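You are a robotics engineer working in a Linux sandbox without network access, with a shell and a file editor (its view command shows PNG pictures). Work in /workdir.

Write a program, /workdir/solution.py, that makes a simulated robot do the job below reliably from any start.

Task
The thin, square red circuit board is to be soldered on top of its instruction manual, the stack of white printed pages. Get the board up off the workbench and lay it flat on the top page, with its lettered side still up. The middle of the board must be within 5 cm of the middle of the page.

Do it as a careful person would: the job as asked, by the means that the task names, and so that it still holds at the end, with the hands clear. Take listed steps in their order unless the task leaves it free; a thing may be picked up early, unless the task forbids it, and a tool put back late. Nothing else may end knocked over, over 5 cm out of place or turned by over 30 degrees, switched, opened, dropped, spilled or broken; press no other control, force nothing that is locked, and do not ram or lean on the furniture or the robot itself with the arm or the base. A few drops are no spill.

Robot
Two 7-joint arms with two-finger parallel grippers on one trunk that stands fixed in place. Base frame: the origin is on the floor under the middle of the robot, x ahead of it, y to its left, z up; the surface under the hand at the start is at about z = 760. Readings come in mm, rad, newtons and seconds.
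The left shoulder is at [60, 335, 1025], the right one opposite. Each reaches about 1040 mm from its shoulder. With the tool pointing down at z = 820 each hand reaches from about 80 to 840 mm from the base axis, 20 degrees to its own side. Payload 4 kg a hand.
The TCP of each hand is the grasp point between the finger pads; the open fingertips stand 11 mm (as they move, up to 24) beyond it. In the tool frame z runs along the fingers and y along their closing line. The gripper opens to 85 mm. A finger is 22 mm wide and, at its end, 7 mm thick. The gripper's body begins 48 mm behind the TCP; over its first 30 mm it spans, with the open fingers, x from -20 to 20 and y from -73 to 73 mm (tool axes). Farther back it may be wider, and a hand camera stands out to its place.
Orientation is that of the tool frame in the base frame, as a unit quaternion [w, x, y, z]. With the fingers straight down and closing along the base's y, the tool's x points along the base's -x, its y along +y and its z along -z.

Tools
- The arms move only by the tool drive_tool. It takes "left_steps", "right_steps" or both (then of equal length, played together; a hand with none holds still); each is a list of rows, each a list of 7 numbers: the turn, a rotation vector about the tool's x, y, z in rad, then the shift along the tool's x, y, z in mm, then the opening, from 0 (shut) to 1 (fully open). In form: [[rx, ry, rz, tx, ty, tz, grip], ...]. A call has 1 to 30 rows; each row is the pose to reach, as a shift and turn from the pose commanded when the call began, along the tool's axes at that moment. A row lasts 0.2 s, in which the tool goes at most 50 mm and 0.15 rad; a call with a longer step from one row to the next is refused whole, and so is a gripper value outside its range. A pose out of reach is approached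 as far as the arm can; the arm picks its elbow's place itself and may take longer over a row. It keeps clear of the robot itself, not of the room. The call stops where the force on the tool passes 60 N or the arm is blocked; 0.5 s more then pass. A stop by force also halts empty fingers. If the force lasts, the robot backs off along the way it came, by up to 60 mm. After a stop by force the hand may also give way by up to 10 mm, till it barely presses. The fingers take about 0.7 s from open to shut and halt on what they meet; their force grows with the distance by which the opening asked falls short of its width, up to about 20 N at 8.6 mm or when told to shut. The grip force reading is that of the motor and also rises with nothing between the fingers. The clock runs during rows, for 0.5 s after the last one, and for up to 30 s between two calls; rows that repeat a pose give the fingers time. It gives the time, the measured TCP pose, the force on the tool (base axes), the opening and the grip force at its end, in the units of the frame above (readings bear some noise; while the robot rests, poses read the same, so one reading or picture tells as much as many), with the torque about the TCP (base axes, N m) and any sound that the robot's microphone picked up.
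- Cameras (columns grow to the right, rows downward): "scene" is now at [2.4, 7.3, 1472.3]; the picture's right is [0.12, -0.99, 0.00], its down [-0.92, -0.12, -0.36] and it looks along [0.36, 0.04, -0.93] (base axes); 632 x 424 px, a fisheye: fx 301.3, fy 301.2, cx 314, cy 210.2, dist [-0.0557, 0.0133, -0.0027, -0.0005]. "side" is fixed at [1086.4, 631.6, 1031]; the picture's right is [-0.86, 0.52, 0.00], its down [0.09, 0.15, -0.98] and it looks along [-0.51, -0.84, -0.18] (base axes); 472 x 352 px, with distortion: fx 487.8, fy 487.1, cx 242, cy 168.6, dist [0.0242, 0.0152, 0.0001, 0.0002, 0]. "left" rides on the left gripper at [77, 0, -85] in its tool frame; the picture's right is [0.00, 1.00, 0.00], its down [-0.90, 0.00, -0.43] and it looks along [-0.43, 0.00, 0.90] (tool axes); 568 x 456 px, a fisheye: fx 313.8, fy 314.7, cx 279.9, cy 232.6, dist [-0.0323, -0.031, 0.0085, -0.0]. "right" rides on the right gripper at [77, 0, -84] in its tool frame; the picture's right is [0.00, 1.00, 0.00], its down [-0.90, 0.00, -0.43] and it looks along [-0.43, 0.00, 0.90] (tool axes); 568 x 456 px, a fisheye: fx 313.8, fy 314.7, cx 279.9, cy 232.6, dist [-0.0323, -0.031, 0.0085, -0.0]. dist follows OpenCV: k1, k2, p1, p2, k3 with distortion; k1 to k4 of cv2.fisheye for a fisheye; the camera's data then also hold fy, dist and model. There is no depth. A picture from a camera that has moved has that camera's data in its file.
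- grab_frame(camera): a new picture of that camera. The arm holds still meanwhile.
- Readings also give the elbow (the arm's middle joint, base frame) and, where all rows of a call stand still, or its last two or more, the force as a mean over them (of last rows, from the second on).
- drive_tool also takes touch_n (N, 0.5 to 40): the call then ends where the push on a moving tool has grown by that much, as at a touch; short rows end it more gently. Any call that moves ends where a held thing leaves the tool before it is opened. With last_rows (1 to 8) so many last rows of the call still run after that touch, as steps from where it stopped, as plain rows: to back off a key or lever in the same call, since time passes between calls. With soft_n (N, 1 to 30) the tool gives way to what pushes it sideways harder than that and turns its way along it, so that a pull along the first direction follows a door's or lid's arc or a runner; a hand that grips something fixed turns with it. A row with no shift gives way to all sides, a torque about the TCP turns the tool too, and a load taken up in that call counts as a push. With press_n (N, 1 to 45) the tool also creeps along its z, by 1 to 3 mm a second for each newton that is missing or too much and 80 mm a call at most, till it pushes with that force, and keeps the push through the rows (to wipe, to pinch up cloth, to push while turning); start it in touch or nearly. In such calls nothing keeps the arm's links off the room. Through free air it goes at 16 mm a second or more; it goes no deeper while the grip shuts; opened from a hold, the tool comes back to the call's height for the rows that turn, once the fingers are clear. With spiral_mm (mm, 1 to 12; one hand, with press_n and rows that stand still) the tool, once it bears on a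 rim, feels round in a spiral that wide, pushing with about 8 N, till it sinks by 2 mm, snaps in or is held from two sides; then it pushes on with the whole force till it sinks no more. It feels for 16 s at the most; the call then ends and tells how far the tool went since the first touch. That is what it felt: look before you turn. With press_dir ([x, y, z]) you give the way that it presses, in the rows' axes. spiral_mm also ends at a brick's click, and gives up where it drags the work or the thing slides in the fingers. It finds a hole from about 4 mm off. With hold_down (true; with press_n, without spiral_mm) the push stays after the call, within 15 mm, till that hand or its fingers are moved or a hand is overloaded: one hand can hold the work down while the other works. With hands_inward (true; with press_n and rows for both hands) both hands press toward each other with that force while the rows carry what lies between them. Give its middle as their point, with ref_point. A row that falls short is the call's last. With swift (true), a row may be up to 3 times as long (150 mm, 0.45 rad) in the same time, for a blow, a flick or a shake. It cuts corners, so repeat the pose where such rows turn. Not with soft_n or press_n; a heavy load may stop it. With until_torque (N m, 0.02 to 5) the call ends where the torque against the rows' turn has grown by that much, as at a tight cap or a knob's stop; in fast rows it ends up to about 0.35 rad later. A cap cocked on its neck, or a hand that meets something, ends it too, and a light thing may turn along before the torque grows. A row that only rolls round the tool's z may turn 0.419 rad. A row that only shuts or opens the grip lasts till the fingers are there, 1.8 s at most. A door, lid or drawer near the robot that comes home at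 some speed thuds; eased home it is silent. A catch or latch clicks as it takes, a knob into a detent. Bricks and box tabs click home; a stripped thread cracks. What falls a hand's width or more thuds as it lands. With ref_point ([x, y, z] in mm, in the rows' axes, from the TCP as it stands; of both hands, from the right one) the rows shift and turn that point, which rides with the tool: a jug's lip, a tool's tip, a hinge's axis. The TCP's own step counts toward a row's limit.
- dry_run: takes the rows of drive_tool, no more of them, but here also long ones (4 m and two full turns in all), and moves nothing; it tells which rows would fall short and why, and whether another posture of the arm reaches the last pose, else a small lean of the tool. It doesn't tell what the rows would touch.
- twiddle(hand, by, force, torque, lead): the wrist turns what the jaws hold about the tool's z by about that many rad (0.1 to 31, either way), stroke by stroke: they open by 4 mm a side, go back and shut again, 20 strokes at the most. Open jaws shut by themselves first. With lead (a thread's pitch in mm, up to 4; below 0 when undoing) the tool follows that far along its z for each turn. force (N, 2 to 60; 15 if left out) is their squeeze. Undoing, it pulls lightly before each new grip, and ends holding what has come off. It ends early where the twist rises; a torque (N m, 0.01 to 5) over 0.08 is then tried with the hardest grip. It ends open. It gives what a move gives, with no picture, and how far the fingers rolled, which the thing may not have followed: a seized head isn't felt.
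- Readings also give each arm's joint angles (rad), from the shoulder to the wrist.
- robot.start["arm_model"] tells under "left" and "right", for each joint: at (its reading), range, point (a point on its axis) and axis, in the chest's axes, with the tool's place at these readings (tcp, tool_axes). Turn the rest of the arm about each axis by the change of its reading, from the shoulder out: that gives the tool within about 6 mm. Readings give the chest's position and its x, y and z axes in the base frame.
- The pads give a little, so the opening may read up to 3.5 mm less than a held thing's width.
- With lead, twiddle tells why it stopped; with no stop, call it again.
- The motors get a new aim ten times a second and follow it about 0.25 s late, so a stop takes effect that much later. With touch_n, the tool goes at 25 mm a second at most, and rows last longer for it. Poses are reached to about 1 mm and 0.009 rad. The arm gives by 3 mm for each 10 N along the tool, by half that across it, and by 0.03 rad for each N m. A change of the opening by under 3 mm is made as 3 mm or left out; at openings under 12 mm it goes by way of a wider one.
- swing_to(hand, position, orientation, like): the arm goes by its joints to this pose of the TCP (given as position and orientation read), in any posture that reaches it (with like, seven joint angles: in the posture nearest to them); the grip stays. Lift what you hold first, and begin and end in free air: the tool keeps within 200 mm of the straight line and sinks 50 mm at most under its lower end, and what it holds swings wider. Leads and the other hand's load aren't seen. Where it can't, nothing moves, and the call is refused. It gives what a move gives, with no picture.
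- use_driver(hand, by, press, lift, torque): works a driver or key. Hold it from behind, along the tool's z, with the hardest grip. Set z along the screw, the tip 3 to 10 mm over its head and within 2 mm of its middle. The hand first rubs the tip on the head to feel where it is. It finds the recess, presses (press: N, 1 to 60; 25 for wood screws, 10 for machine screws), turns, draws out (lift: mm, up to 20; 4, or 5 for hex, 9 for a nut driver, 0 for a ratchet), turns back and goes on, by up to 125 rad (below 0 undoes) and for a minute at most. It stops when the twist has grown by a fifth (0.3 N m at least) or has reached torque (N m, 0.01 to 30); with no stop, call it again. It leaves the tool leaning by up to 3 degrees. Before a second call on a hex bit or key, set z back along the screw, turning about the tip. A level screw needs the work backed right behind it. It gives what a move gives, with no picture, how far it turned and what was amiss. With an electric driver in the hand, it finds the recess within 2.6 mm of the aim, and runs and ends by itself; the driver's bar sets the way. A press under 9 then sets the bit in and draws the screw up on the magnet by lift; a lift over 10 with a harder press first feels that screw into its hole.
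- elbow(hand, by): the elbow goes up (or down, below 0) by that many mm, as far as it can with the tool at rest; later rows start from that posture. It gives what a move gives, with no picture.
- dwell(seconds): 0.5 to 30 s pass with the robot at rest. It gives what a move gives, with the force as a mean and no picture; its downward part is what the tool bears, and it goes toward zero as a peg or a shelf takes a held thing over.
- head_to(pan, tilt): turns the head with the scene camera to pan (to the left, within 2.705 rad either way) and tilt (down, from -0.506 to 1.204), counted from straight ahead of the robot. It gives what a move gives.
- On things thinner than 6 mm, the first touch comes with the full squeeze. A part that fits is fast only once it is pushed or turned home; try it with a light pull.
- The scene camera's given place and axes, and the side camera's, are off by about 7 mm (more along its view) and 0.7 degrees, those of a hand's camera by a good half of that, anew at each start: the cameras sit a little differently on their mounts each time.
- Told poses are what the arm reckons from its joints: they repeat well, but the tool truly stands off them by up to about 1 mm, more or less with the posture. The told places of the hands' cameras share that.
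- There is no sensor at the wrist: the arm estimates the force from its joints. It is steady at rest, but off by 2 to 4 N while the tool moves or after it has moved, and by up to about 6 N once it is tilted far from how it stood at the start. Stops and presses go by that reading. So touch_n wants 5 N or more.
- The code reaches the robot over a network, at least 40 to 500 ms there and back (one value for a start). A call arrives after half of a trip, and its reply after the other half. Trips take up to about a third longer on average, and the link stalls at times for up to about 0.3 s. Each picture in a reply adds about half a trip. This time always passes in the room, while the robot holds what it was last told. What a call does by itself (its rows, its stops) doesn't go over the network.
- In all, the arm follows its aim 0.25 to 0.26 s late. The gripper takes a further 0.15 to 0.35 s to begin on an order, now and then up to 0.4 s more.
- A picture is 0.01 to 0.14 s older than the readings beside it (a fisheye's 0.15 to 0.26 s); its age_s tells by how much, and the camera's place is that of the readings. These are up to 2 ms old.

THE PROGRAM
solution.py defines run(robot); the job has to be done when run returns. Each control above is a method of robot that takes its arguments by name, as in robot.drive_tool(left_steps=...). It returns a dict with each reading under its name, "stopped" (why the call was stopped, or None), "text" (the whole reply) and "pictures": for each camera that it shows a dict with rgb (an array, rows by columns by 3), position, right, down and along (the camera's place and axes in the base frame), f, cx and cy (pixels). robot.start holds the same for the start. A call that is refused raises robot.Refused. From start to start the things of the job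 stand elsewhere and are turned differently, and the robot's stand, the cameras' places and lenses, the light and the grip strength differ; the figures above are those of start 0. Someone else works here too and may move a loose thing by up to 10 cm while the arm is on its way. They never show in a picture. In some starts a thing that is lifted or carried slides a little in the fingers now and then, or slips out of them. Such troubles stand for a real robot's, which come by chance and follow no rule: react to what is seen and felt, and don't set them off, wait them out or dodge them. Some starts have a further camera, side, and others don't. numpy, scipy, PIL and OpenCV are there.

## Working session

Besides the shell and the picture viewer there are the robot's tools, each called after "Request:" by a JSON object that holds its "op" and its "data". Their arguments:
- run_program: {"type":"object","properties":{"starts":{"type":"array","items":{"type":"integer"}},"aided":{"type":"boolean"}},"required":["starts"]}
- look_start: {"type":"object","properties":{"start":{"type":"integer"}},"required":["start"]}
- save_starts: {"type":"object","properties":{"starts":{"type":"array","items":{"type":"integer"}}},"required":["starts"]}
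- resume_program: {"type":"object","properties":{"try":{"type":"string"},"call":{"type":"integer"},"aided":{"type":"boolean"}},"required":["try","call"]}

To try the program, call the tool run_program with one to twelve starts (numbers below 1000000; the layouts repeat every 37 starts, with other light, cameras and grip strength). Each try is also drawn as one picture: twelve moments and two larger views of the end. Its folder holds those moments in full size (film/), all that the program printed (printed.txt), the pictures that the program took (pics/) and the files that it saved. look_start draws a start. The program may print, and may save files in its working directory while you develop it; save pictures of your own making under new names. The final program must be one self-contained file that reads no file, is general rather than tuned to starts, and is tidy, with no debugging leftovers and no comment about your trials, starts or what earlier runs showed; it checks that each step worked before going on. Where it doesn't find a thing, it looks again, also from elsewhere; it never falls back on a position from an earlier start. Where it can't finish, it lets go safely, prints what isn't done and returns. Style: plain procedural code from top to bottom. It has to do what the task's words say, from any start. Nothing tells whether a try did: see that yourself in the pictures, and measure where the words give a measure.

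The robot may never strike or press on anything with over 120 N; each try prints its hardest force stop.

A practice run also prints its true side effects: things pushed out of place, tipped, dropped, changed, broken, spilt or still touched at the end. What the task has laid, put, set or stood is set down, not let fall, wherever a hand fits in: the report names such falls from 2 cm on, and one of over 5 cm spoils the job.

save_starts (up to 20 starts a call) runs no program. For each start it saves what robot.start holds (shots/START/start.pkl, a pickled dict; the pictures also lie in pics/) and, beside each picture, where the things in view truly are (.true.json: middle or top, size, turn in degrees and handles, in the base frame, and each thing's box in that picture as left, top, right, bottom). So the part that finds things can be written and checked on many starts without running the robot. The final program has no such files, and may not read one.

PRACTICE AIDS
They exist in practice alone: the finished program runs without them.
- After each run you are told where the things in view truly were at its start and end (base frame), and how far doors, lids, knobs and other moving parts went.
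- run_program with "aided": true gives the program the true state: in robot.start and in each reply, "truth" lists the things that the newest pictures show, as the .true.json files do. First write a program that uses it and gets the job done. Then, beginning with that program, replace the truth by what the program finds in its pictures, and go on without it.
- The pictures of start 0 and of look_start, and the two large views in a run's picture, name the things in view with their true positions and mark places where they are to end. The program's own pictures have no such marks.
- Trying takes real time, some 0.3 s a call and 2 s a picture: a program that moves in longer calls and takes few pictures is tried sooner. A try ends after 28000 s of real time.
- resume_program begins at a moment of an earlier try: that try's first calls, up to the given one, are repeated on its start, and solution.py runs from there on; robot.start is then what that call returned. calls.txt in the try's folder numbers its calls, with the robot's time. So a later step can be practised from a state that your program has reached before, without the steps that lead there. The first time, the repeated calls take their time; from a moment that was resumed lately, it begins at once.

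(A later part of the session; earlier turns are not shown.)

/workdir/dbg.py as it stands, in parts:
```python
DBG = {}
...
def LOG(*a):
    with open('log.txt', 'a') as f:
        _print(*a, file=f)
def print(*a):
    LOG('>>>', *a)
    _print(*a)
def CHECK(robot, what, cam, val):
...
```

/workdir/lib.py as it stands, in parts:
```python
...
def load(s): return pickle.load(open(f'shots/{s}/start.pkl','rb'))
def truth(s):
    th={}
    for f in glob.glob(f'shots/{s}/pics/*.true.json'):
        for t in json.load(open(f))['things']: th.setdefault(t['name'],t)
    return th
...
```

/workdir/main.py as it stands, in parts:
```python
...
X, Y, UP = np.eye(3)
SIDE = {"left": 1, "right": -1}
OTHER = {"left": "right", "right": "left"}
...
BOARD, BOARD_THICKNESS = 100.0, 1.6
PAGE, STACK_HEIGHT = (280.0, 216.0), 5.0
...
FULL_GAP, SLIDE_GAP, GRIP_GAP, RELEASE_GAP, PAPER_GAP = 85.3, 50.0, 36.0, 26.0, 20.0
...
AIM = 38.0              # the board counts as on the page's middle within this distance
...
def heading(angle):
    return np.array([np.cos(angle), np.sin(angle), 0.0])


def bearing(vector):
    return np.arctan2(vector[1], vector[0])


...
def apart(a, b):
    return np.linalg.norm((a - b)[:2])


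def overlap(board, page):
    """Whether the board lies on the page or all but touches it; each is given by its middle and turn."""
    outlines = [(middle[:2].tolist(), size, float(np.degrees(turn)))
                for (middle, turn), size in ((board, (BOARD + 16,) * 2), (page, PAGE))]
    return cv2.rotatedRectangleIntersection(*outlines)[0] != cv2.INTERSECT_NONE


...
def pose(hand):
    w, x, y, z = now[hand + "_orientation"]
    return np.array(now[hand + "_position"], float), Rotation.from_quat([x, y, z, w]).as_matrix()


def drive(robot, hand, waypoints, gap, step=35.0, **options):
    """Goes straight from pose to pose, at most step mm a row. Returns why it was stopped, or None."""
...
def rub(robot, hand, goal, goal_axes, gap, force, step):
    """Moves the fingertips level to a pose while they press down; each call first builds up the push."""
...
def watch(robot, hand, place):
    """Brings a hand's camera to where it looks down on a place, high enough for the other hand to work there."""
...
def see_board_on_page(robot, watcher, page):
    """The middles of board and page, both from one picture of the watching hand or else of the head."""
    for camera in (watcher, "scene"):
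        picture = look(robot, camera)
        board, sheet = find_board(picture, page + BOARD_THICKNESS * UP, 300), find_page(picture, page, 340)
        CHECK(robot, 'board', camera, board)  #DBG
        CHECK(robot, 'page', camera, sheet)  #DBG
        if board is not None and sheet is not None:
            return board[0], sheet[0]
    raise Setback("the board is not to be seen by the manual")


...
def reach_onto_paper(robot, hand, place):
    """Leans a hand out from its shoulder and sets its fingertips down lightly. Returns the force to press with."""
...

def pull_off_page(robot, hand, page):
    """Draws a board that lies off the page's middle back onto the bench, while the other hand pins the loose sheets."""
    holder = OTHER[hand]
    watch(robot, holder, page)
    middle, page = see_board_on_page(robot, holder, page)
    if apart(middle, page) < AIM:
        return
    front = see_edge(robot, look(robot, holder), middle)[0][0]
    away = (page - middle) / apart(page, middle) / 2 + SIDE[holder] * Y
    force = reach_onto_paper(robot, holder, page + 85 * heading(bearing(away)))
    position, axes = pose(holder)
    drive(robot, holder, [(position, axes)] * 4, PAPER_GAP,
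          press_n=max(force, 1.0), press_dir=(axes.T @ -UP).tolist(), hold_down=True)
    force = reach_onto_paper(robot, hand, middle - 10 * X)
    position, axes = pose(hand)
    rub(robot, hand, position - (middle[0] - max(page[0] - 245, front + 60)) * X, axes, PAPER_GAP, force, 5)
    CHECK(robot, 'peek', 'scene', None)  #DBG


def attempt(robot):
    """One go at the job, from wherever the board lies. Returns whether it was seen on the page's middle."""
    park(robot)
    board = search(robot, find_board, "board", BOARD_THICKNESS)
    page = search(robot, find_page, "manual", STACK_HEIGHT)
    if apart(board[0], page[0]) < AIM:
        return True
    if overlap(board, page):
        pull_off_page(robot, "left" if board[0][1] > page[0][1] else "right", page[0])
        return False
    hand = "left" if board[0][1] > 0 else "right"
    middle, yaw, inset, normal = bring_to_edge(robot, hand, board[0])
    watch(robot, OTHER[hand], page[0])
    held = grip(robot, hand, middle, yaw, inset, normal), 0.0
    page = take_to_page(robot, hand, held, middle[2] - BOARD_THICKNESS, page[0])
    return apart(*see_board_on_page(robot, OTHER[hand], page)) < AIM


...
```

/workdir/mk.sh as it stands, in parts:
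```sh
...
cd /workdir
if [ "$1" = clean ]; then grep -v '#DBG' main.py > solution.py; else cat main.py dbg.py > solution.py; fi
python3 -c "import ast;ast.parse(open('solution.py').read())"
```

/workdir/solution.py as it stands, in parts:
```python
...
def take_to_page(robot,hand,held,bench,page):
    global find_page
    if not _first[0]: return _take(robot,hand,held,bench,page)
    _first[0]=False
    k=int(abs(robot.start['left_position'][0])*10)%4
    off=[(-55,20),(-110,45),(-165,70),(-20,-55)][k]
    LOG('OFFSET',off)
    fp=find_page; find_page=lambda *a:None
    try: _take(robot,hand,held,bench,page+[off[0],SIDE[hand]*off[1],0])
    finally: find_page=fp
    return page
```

View /workdir/m.png

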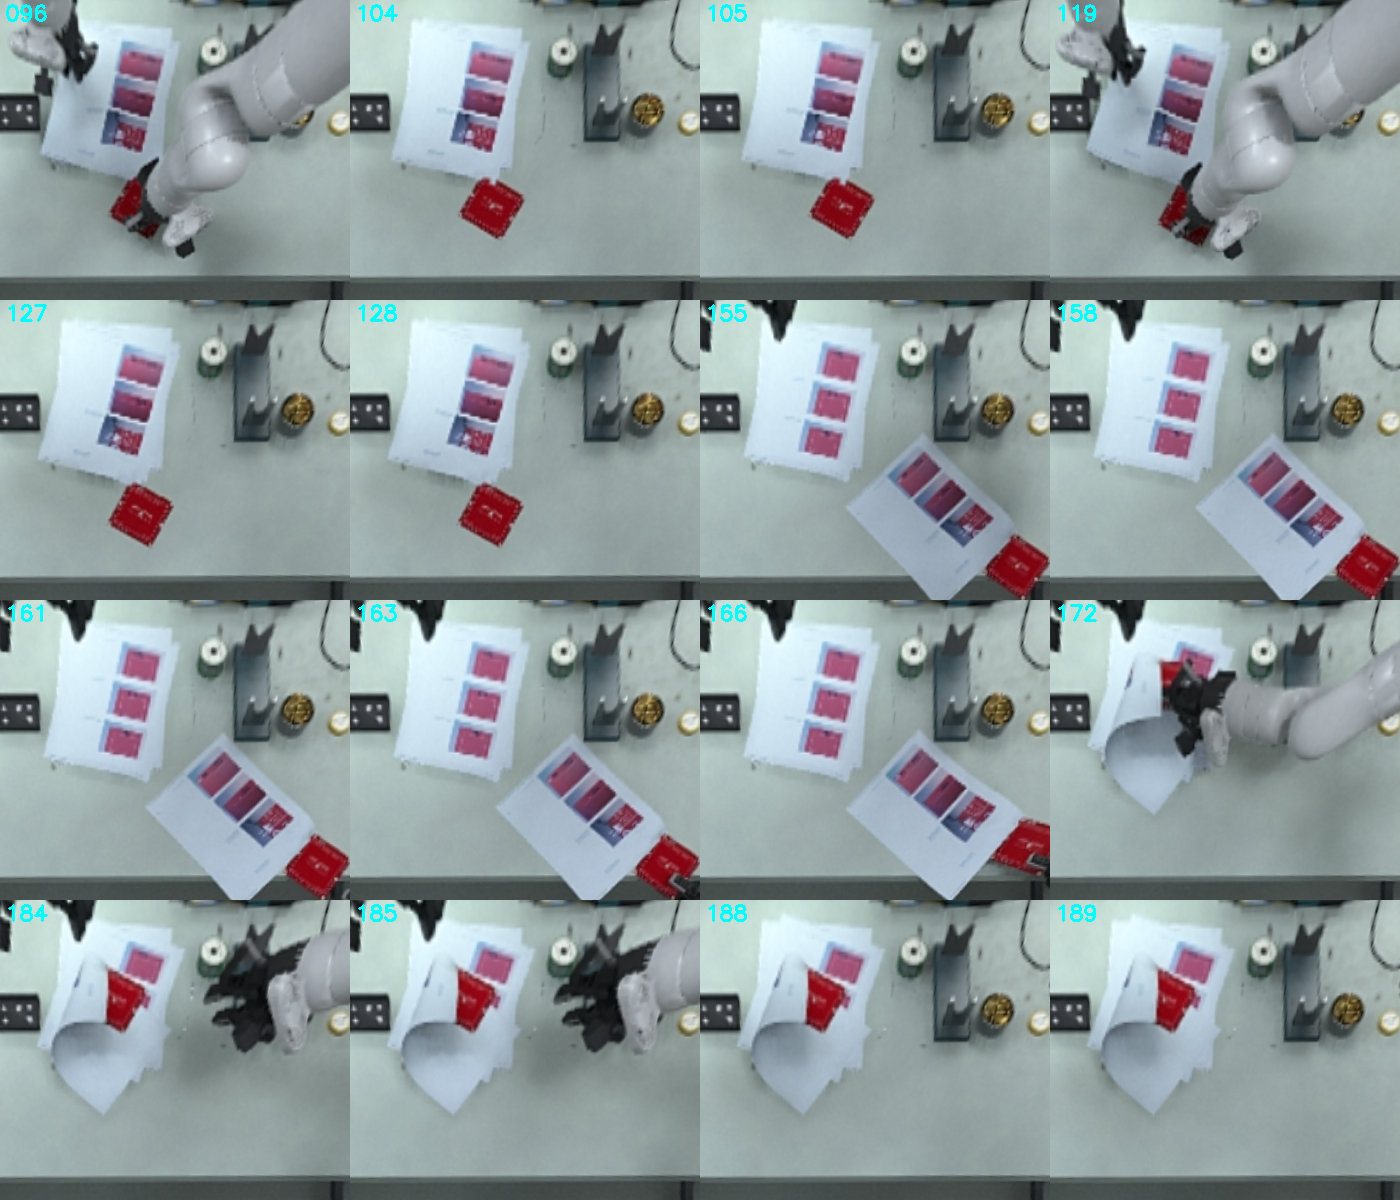

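```bash
cd /workdir && for s in 19 1 10; do echo == $s; grep -E "OFFSET|peek|# page (left|right)|press_n|>>>" runs/012_start$s/log.txt | sed -n '/OFFSET/,$p' | cut -c1-170 | head -34; done
```

```text
== 19
OFFSET (-110, 45)
   # page left None {'inhand': array([-29.2,  -0.7,  40.2])} ([533.0, -155.0, 799.0], -108.0, 25, [777.0, 822.0])
   # page left None {'inhand': array([-28.4,  -0.4,  44.6])} ([696.0, -48.0, 796.0], -120.0, 25, [773.0, 820.0])
   # page left err [ 3.6 -6.1  3. ] true [795.0, -10.0, 762.0] -178.0 [[793.0, -11.0], [799.0, -12.0]] {}
   # page left err [ 4.1 -6.2  3. ] true [795.0, -10.0, 762.0] -178.0 [[793.0, -11.0], [799.0, -12.0]] {}
73 drive l 4 {'press_n': 5.5} t 129.8 [820.2, 66.2, 792.0] F [-0.9, 1.2, 6.0] g 20.4 0.4 q [0.1, 1.2, -0.7, 0.9, 0.9, 0.7, 2.7] ez 1172  
77 drive r 12 {'press_n': 4.2} t 141.6 [697.5, -59.1, 792.5] F [-1.7, 0.6, 5.8] g 20.1 0.0 q [0.1, 1.1, -0.7, 1.2, 0.9, 0.8, 2.6] ez 1228  
   # peek scene None {} ([716.0, -48.0, 766.0], -123.0, 0, [765.0, 767.0])
   # page left err [ 4.1 -6.2  3. ] true [795.0, -10.0, 762.0] -178.0 [[793.0, -12.0], [799.0, -13.0]] {}
93 drive l 4 {'press_n': 3.1} t 166.9 [817.5, 67.2, 792.2] F [0.9, -0.6, 3.4] g 19.7 0.1 q [0.1, 1.2, -0.7, 0.9, 1.0, 0.8, 2.7] ez 1171  
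97 drive r 5 {'press_n': 2.6} t 178.3 [698.1, -57.9, 792.7] F [2.5, -0.3, 3.5] g 20.1 0.1 q [0.1, 1.1, -0.7, 1.2, 0.9, 0.8, 2.6] ez 1228  
   # peek scene None {} ([715.0, -49.0, 766.0], -124.0, 0, [765.0, 767.0])
   # page left err [ 4.1 -6.2  3. ] true [795.0, -10.0, 762.0] -178.0 [[792.0, -12.0], [799.0, -13.0]] {}
113 drive l 4 {'press_n': 4.3} t 203.0 [817.2, 68.9, 792.2] F [-0.8, -1.2, 4.2] g 20.4 0.1 q [0.1, 1.2, -0.7, 0.9, 0.9, 0.7, 2.7] ez 1178  
117 drive r 5 {'press_n': 3.2} t 213.0 [698.6, -61.0, 792.8] F [1.3, 0.9, 4.2] g 20.1 0.0 q [0.1, 1.1, -0.7, 1.2, 0.9, 0.8, 2.6] ez 1227  
   # peek scene None {} ([714.0, -49.0, 766.0], -124.0, 0, [765.0, 767.0])
   # page left err [ 0.1 -6.4  3. ] true [795.0, -10.0, 762.0] -178.0 [[792.0, -12.0], [798.0, -14.0]] {}
133 drive l 4 {'press_n': 5.8} t 241.0 [814.2, 67.4, 792.3] F [-1.7, 0.1, 4.9] g 20.1 0.0 q [0.1, 1.2, -0.7, 0.9, 0.9, 0.7, 2.7] ez 1178  
137 drive r 5 {'press_n': 4.3} t 251.1 [697.7, -59.0, 792.7] F [1.0, 0.8, 4.5] g 20.1 0.0 q [0.1, 1.1, -0.7, 1.2, 0.9, 0.8, 2.6] ez 1228  
   # peek scene None {} ([715.0, -49.0, 766.0], -124.0, 0, [765.0, 767.0])
   # page left err [ 0.1 -6.4  3. ] true [795.0, -10.0, 762.0] -178.0 [[791.0, -13.0], [798.0, -15.0]] {}
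153 drive l 4 {'press_n': 4.8} t 276.4 [814.4, 67.2, 792.3] F [-3.1, 1.4, 4.5] g 19.7 0.3 q [0.1, 1.2, -0.7, 0.9, 0.9, 0.8, 2.7] ez 1173  
157 drive r 5 {'press_n': 3.4} t 286.5 [697.7, -60.0, 792.9] F [0.3, 1.7, 2.7] g 20.1 0.0 q [0.1, 1.1, -0.7, 1.2, 0.9, 0.8, 2.6] ez 1227  
   # peek scene None {} ([715.0, -49.0, 766.0], -124.0, 0, [765.0, 767.0])
   # page left err [ 0.1 -6.4  3. ] true [795.0, -10.0, 762.0] -178.0 [[791.0, -14.0], [798.0, -15.0]] {}
173 drive l 4 {'press_n': 4.4} t 313.6 [814.6, 67.1, 792.2] F [-1.5, -0.4, 4.5] g 19.7 0.0 q [0.1, 1.2, -0.7, 0.9, 1.0, 0.8, 2.7] ez 1172  
177 drive r 5 {'press_n': 4.1} t 325.4 [697.5, -57.7, 792.4] F [1.0, -0.8, 4.4] g 20.1 0.2 q [0.1, 1.1, -0.7, 1.2, 0.9, 0.8, 2.6] ez 1223  
   # peek scene None {} ([715.0, -49.0, 766.0], -124.0, 0, [765.0, 767.0])
   # page left err [-0.5 -6.3  3. ] true [795.0, -10.0, 762.0] -178.0 [[790.0, -14.0], [797.0, -15.0]] {}
193 drive l 4 {'press_n': 4.2} t 350.8 [813.7, 67.3, 792.1] F [0.4, 0.7, 3.5] g 20.1 0.1 q [0.1, 1.2, -0.7, 0.9, 0.9, 0.8, 2.7] ez 1178  
197 drive r 5 {'press_n': 4.1} t 361.8 [696.5, -59.0, 792.7] F [1.8, -0.2, 3.8] g 20.1 0.2 q [0.1, 1.1, -0.7, 1.2, 0.9, 0.8, 2.6] ez 1225  
   # peek scene None {} ([712.0, -49.0, 766.0], -124.0, 0, [765.0, 767.0])
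   # page left err [  0.3 -10.4   3. ] true [795.0, -10.0, 762.0] -178.0 [[790.0, -14.0], [796.0, -15.0]] {}
213 drive l 4 {'press_n': 3.4} t 387.2 [815.9, 62.4, 792.2] F [-1.7, -1.5, 3.8] g 20.1 0.1 q [0.1, 1.2, -0.7, 0.9, 0.9, 0.8, 2.7] ez 1174  
== 1
OFFSET (-20, -55)
   # page right None {'inhand': array([-28.2,   0.1,  37.2])} ([569.0, 22.0, 802.0], 110.0, 25, [781.0, 824.0])
   # page right None {'inhand': array([-28.1,  -1.1,  37.3])} ([796.0, -81.0, 801.0], 125.0, 25, [779.0, 823.0])
   # page right err [ 0.1 -1.9  3. ] true [795.0, -10.0, 762.0] -178.0 [[792.0, -12.0], [799.0, -13.0]] {}
   # page left err [-0.2 -2.4  3. ] true [795.0, -10.0, 762.0] -178.0 [[792.0, -12.0], [799.0, -13.0]] {}
73 drive l 4 {'press_n': 4.7} t 135.4 [788.2, 76.4, 792.2] F [-1.8, 0.9, 4.9] g 20.0 0.1 q [0.1, 1.2, -0.7, 0.9, 0.8, 0.9, 2.7] ez 1182  
77 drive r 20 {'press_n': 2.7} t 149.1 [700.0, -73.6, 793.4] F [3.3, -2.2, 2.6] g 19.6 0.1 q [0.1, 1.0, -0.6, 1.3, 0.9, 0.7, 2.5] ez 1243  
   # peek scene None {} ([719.0, -69.0, 766.0], 124.0, 0, [765.0, 767.0])
   # page left err [-0.9 -2.8  3. ] true [795.0, -10.0, 762.0] -178.0 [[791.0, -13.0], [798.0, -14.0]] {}
93 drive l 4 {'press_n': 4.5} t 174.4 [809.6, 72.6, 792.3] F [-2.1, 1.1, 4.4] g 20.0 0.1 q [0.1, 1.2, -0.7, 0.9, 0.9, 0.8, 2.7] ez 1174  
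97 drive r 6 {'press_n': 1.8} t 185.1 [698.5, -73.4, 793.5] F [3.8, -1.2, 0.9] g 19.6 0.0 q [0.1, 1.1, -0.7, 1.2, 0.8, 0.8, 2.6] ez 1236  
   # peek scene None {} ([715.0, -69.0, 766.0], 123.0, 0, [765.0, 767.0])
   # page left err [-0.9 -2.8  3. ] true [795.0, -10.0, 762.0] -178.0 [[791.0, -13.0], [797.0, -14.0]] {}
113 drive l 4 {'press_n': 4.2} t 211.8 [809.4, 72.3, 792.2] F [-1.6, 0.6, 3.9] g 20.0 0.0 q [0.1, 1.2, -0.7, 0.9, 0.9, 0.8, 2.7] ez 1174  
117 drive r 6 {'press_n': 2.9} t 223.6 [697.8, -73.5, 793.4] F [1.9, -0.7, 2.3] g 19.6 0.0 q [0.1, 1.1, -0.7, 1.2, 0.8, 0.8, 2.6] ez 1236  
   # peek scene None {} ([713.0, -69.0, 766.0], 123.0, 0, [765.0, 767.0])
   # page left err [-0.9 -2.8  3. ] true [795.0, -10.0, 762.0] -178.0 [[790.0, -14.0], [797.0, -15.0]] {}
133 drive l 4 {'press_n': 4.6} t 251.0 [809.6, 71.7, 792.4] F [-2.2, 1.0, 4.3] g 19.6 0.1 q [0.1, 1.2, -0.8, 0.9, 1.0, 0.8, 2.7] ez 1172  
137 drive r 5 {'press_n': 2.7} t 261.4 [696.1, -73.8, 793.3] F [1.3, -0.8, 4.4] g 19.6 0.1 q [0.1, 1.1, -0.7, 1.2, 0.8, 0.8, 2.6] ez 1236  
   # peek scene None {} ([713.0, -69.0, 766.0], 123.0, 0, [765.0, 767.0])
   # page left err [-0.9 -2.8  3. ] true [795.0, -10.0, 762.0] -178.0 [[790.0, -14.0], [797.0, -15.0]] {}
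153 drive l 4 {'press_n': 3.8} t 287.8 [810.1, 71.6, 792.2] F [-1.1, 0.9, 4.3] g 20.4 0.1 q [0.1, 1.2, -0.7, 0.9, 0.9, 0.8, 2.7] ez 1180  
157 drive r 5 {'press_n': 3.5} t 298.9 [697.0, -73.3, 793.4] F [1.5, 0.7, 3.8] g 19.6 0.1 q [0.1, 1.1, -0.7, 1.2, 0.8, 0.8, 2.6] ez 1235  
   # peek scene None {} ([714.0, -69.0, 766.0], 124.0, 0, [765.0, 767.0])
   # page left err [-0.9 -2.7  3. ] true [795.0, -10.0, 762.0] -178.0 [[789.0, -14.0], [796.0, -16.0]] {}
173 drive l 4 {'press_n': 4.4} t 325.4 [810.3, 71.9, 792.2] F [-2.0, 1.4, 3.9] g 20.0 0.0 q [0.1, 1.2, -0.7, 0.9, 0.9, 0.8, 2.7] ez 1176  
177 drive r 5 {'press_n': 2.1} t 336.4 [695.0, -72.1, 793.5] F [3.1, -0.8, 2.6] g 19.6 0.0 q [0.1, 1.1, -0.7, 1.2, 0.9, 0.8, 2.6] ez 1237  
   # peek scene None {} ([713.0, -69.0, 766.0], 124.0, 0, [765.0, 767.0])
   # page left err [-0.9 -2.7  3. ] true [795.0, -10.0, 762.0] -178.0 [[788.0, -15.0], [795.0, -16.0]] {}
193 drive l 4 {'press_n': 4.3} t 362.9 [809.2, 71.6, 792.1] F [-1.1, 0.0, 4.1] g 20.0 0.0 q [0.1, 1.2, -0.7, 0.9, 0.9, 0.8, 2.7] ez 1176  
197 drive r 6 {'press_n': 2.1} t 373.9 [696.8, -74.2, 793.3] F [2.0, 0.3, 2.6] g 19.6 0.0 q [0.1, 1.1, -0.7, 1.2, 0.8, 0.8, 2.6] ez 1237  
   # peek scene None {} ([711.0, -69.0, 766.0], 124.0, 0, [765.0, 767.0])
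   # page left err [-0.9 -2.7  3. ] true [795.0, -10.0, 762.0] -178.0 [[787.0, -15.0], [794.0, -16.0]] {}
213 drive l 4 {'press_n': 4.4} t 399.5 [811.0, 72.7, 792.5] F [-2.5, 0.2, 4.6] g 19.6 0.0 q [0.1, 1.2, -0.8, 0.9, 1.0, 0.8, 2.7] ez 1171  
== 10
OFFSET (-55, 20)
   # page left None {'inhand': array([-30.7,   0. ,  38.2])} ([602.0, -180.0, 800.0], -20.0, 25, [778.0, 822.0])
   # page left None {'inhand': array([-30.5,   0.2,  38.2])} ([827.0, -77.0, 800.0], -35.0, 25, [777.0, 822.0])
   # page left err [ 4.5 -2.6  3. ] true [845.0, -59.0, 762.0] -178.0 [[842.0, -61.0], [849.0, -63.0]] {}
>>> The board lies on the middle of the top page.
```

```bash
cd /workdir && cp main.py main_v3.py && python3 - <<'E'
s=open('main.py').read()
def rep(a,b):
    global s
    assert s.count(a)==1,(s.count(a),a)
    s=s.replace(a,b)
rep('''def overlap(board, page):
    """Whether the board lies on the page or all but touches it; each is given by its middle and turn."""
    outlines = [(middle[:2].tolist(), size, float(np.degrees(turn)))
                for (middle, turn), size in ((board, (BOARD + 16,) * 2), (page, PAGE))]
''','''def overlap(board, page, margin):
    """Whether the board's outline, grown by a margin, meets the page's; each is given by its middle and turn."""
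    outlines = [(middle[:2].tolist(), size, float(np.degrees(turn)))
                for (middle, turn), size in ((board, (BOARD + 2 * margin,) * 2), (page, PAGE))]
''')
rep('''    """The middles of board and page, both from one picture of the watching hand or else of the head."""''',
    '''    """Board and page, both from one picture of the watching hand or else of the head."""''')
rep('return board[0], sheet[0]','return board, sheet')
a=s.index('def pull_off_page'); b=s.index('def attempt')
s=s[:a]+'''def slide_on_paper(robot, hand, page):
    """Slides a board that has come down on the page to its middle, or away from it if it only leans on the rim.

    The other hand pins the loose sheets meanwhile.
    """
    holder, aside = OTHER[hand], SIDE[hand] * Y
    watch(robot, holder, page)
    board, sheet = see_board_on_page(robot, holder, page)
    middle, page = board[0], sheet[0]
    if apart(middle, page) < AIM:
        return
    inward = heading(bearing(page - middle))
    if overlap(board, sheet, -25):
        pin, spot, goal = page - 90 * aside, middle + 15 * inward + 22 * aside, page + 10 * aside
    else:
        pin, spot, goal = page, middle - 32 * inward, middle - 90 * inward
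    force = reach_onto_paper(robot, holder, pin)
    position, axes = pose(holder)
    drive(robot, holder, [(position, axes)] * 4, PAPER_GAP,
          press_n=max(force, 1.0), press_dir=(axes.T @ -UP).tolist(), hold_down=True)
    force = reach_onto_paper(robot, hand, spot)
    position, axes = pose(hand)
    rub(robot, hand, position + goal - middle, axes, PAPER_GAP, force, 5)
    CHECK(robot, 'peek', 'scene', None)  #DBG


'''+s[b:]
rep('''    if overlap(board, page):
        pull_off_page(''','''    if overlap(board, page, 8):
        slide_on_paper(''')
rep('''    return apart(*see_board_on_page(robot, OTHER[hand], page)) < AIM''','''    board, page = see_board_on_page(robot, OTHER[hand], page)
    return apart(board[0], page[0]) < AIM''')
open('main.py','w').write(s)
E
cat > exp2.py <<'E'
_take=take_to_page
_first=[True]
OFFS={}
def take_to_page(robot,hand,held,bench,page):
    global find_page
    if not _first[0]: return _take(robot,hand,held,bench,page)
    _first[0]=False
    k=min(OFFS,key=lambda k:np.linalg.norm(np.array(k)-robot.start['left_position']))
    off=OFFS[k]
    LOG('OFFSET',off)
    fp=find_page; find_page=lambda *a:None
    try: _take(robot,hand,held,bench,page+[off[0],SIDE[hand]*off[1],0])
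    finally: find_page=fp
    return page
E
cat > mkexp.py <<'E'
import sys
from lib import *
T=eval(sys.argv[1])
o={tuple(float(v) for v in load(s)['left_position']):v for s,v in T.items()}
open('solution.py','w').write(open('main.py').read()+open('dbg.py').read()+open('exp2.py').read().replace('OFFS={}','OFFS='+repr(o)))
E
ls shots; python3 - <<'E'
from lib import *
for s in range(26):
    try: t=truth(s)
    except Exception as e: continue
    if 'stack of printed pages' in t: print(s,t['heater board']['centre'],t['stack of printed pages']['centre'],t['stack of printed pages']['yaw'])
E
```

```text
0
1
10
11
12
13
14
15
16
17
18
19
2
20
21
22
23
24
25
3
4
5
6
7
8
9
0 [495.0, -97.0, 761.0] [795.0, 40.0, 762.0] -178.0
1 [464.0, 216.0, 761.0] [795.0, -10.0, 762.0] -178.0
2 [460.0, -101.0, 761.0] [795.0, -60.0, 762.0] -178.0
3 [523.0, 97.0, 761.0] [795.0, -10.0, 762.0] -178.0
4 [426.0, -242.0, 761.0] [745.0, -60.0, 762.0] -178.0
5 [487.0, 98.0, 761.0] [795.0, -10.0, 762.0] -178.0
6 [493.0, -123.0, 761.0] [745.0, -60.0, 762.0] -178.0
7 [481.0, 180.0, 761.0] [745.0, -10.0, 762.0] -178.0
8 [422.0, 185.0, 761.0] [745.0, -10.0, 762.0] -178.0
9 [589.0, 122.0, 761.0] [795.0, -59.0, 762.0] -178.0
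10 [498.0, -24.0, 761.0] [845.0, -59.0, 762.0] -178.0
11 [501.0, -74.0, 761.0] [729.0, -39.0, 762.0] -8.0
12 [491.0, -181.0, 761.0] [795.0, 41.0, 762.0] -178.0
13 [503.0, 139.0, 761.0] [740.0, 9.0, 762.0] 172.0
14 [537.0, 202.0, 761.0] [722.0, -10.0, 762.0] -1.0
15 [515.0, -78.0, 761.0] [778.0, 19.0, 762.0] 4.0
16 [632.0, 224.0, 761.0] [789.0, 42.0, 762.0] -1.0
17 [571.0, -15.0, 761.0] [845.0, -10.0, 762.0] -178.0
18 [379.0, -70.0, 761.0] [689.0, 13.0, 762.0] 175.0
19 [529.0, -182.0, 761.0] [795.0, -10.0, 762.0] -178.0
20 [521.0, 155.0, 761.0] [795.0, -60.0, 762.0] -178.0
21 [508.0, 57.0, 761.0] [795.0, 40.0, 762.0] -178.0
22 [553.0, 176.0, 761.0] [795.0, 40.0, 762.0] -178.0
23 [506.0, -196.0, 761.0] [795.0, -10.0, 762.0] -178.0
24 [481.0, -171.0, 761.0] [845.0, -10.0, 762.0] -178.0
25 [483.0, 145.0, 761.0] [745.0, -10.0, 762.0] -178.0
```

```bash
cd /workdir && python3 mkexp.py "{19:(-110,45),1:(-20,-55),18:(-165,70),5:(-150,20),22:(-185,60),20:(-195,80),21:(-135,60),24:(-175,40)}" && grep -c OFFS solution.py
```

```text
4
```

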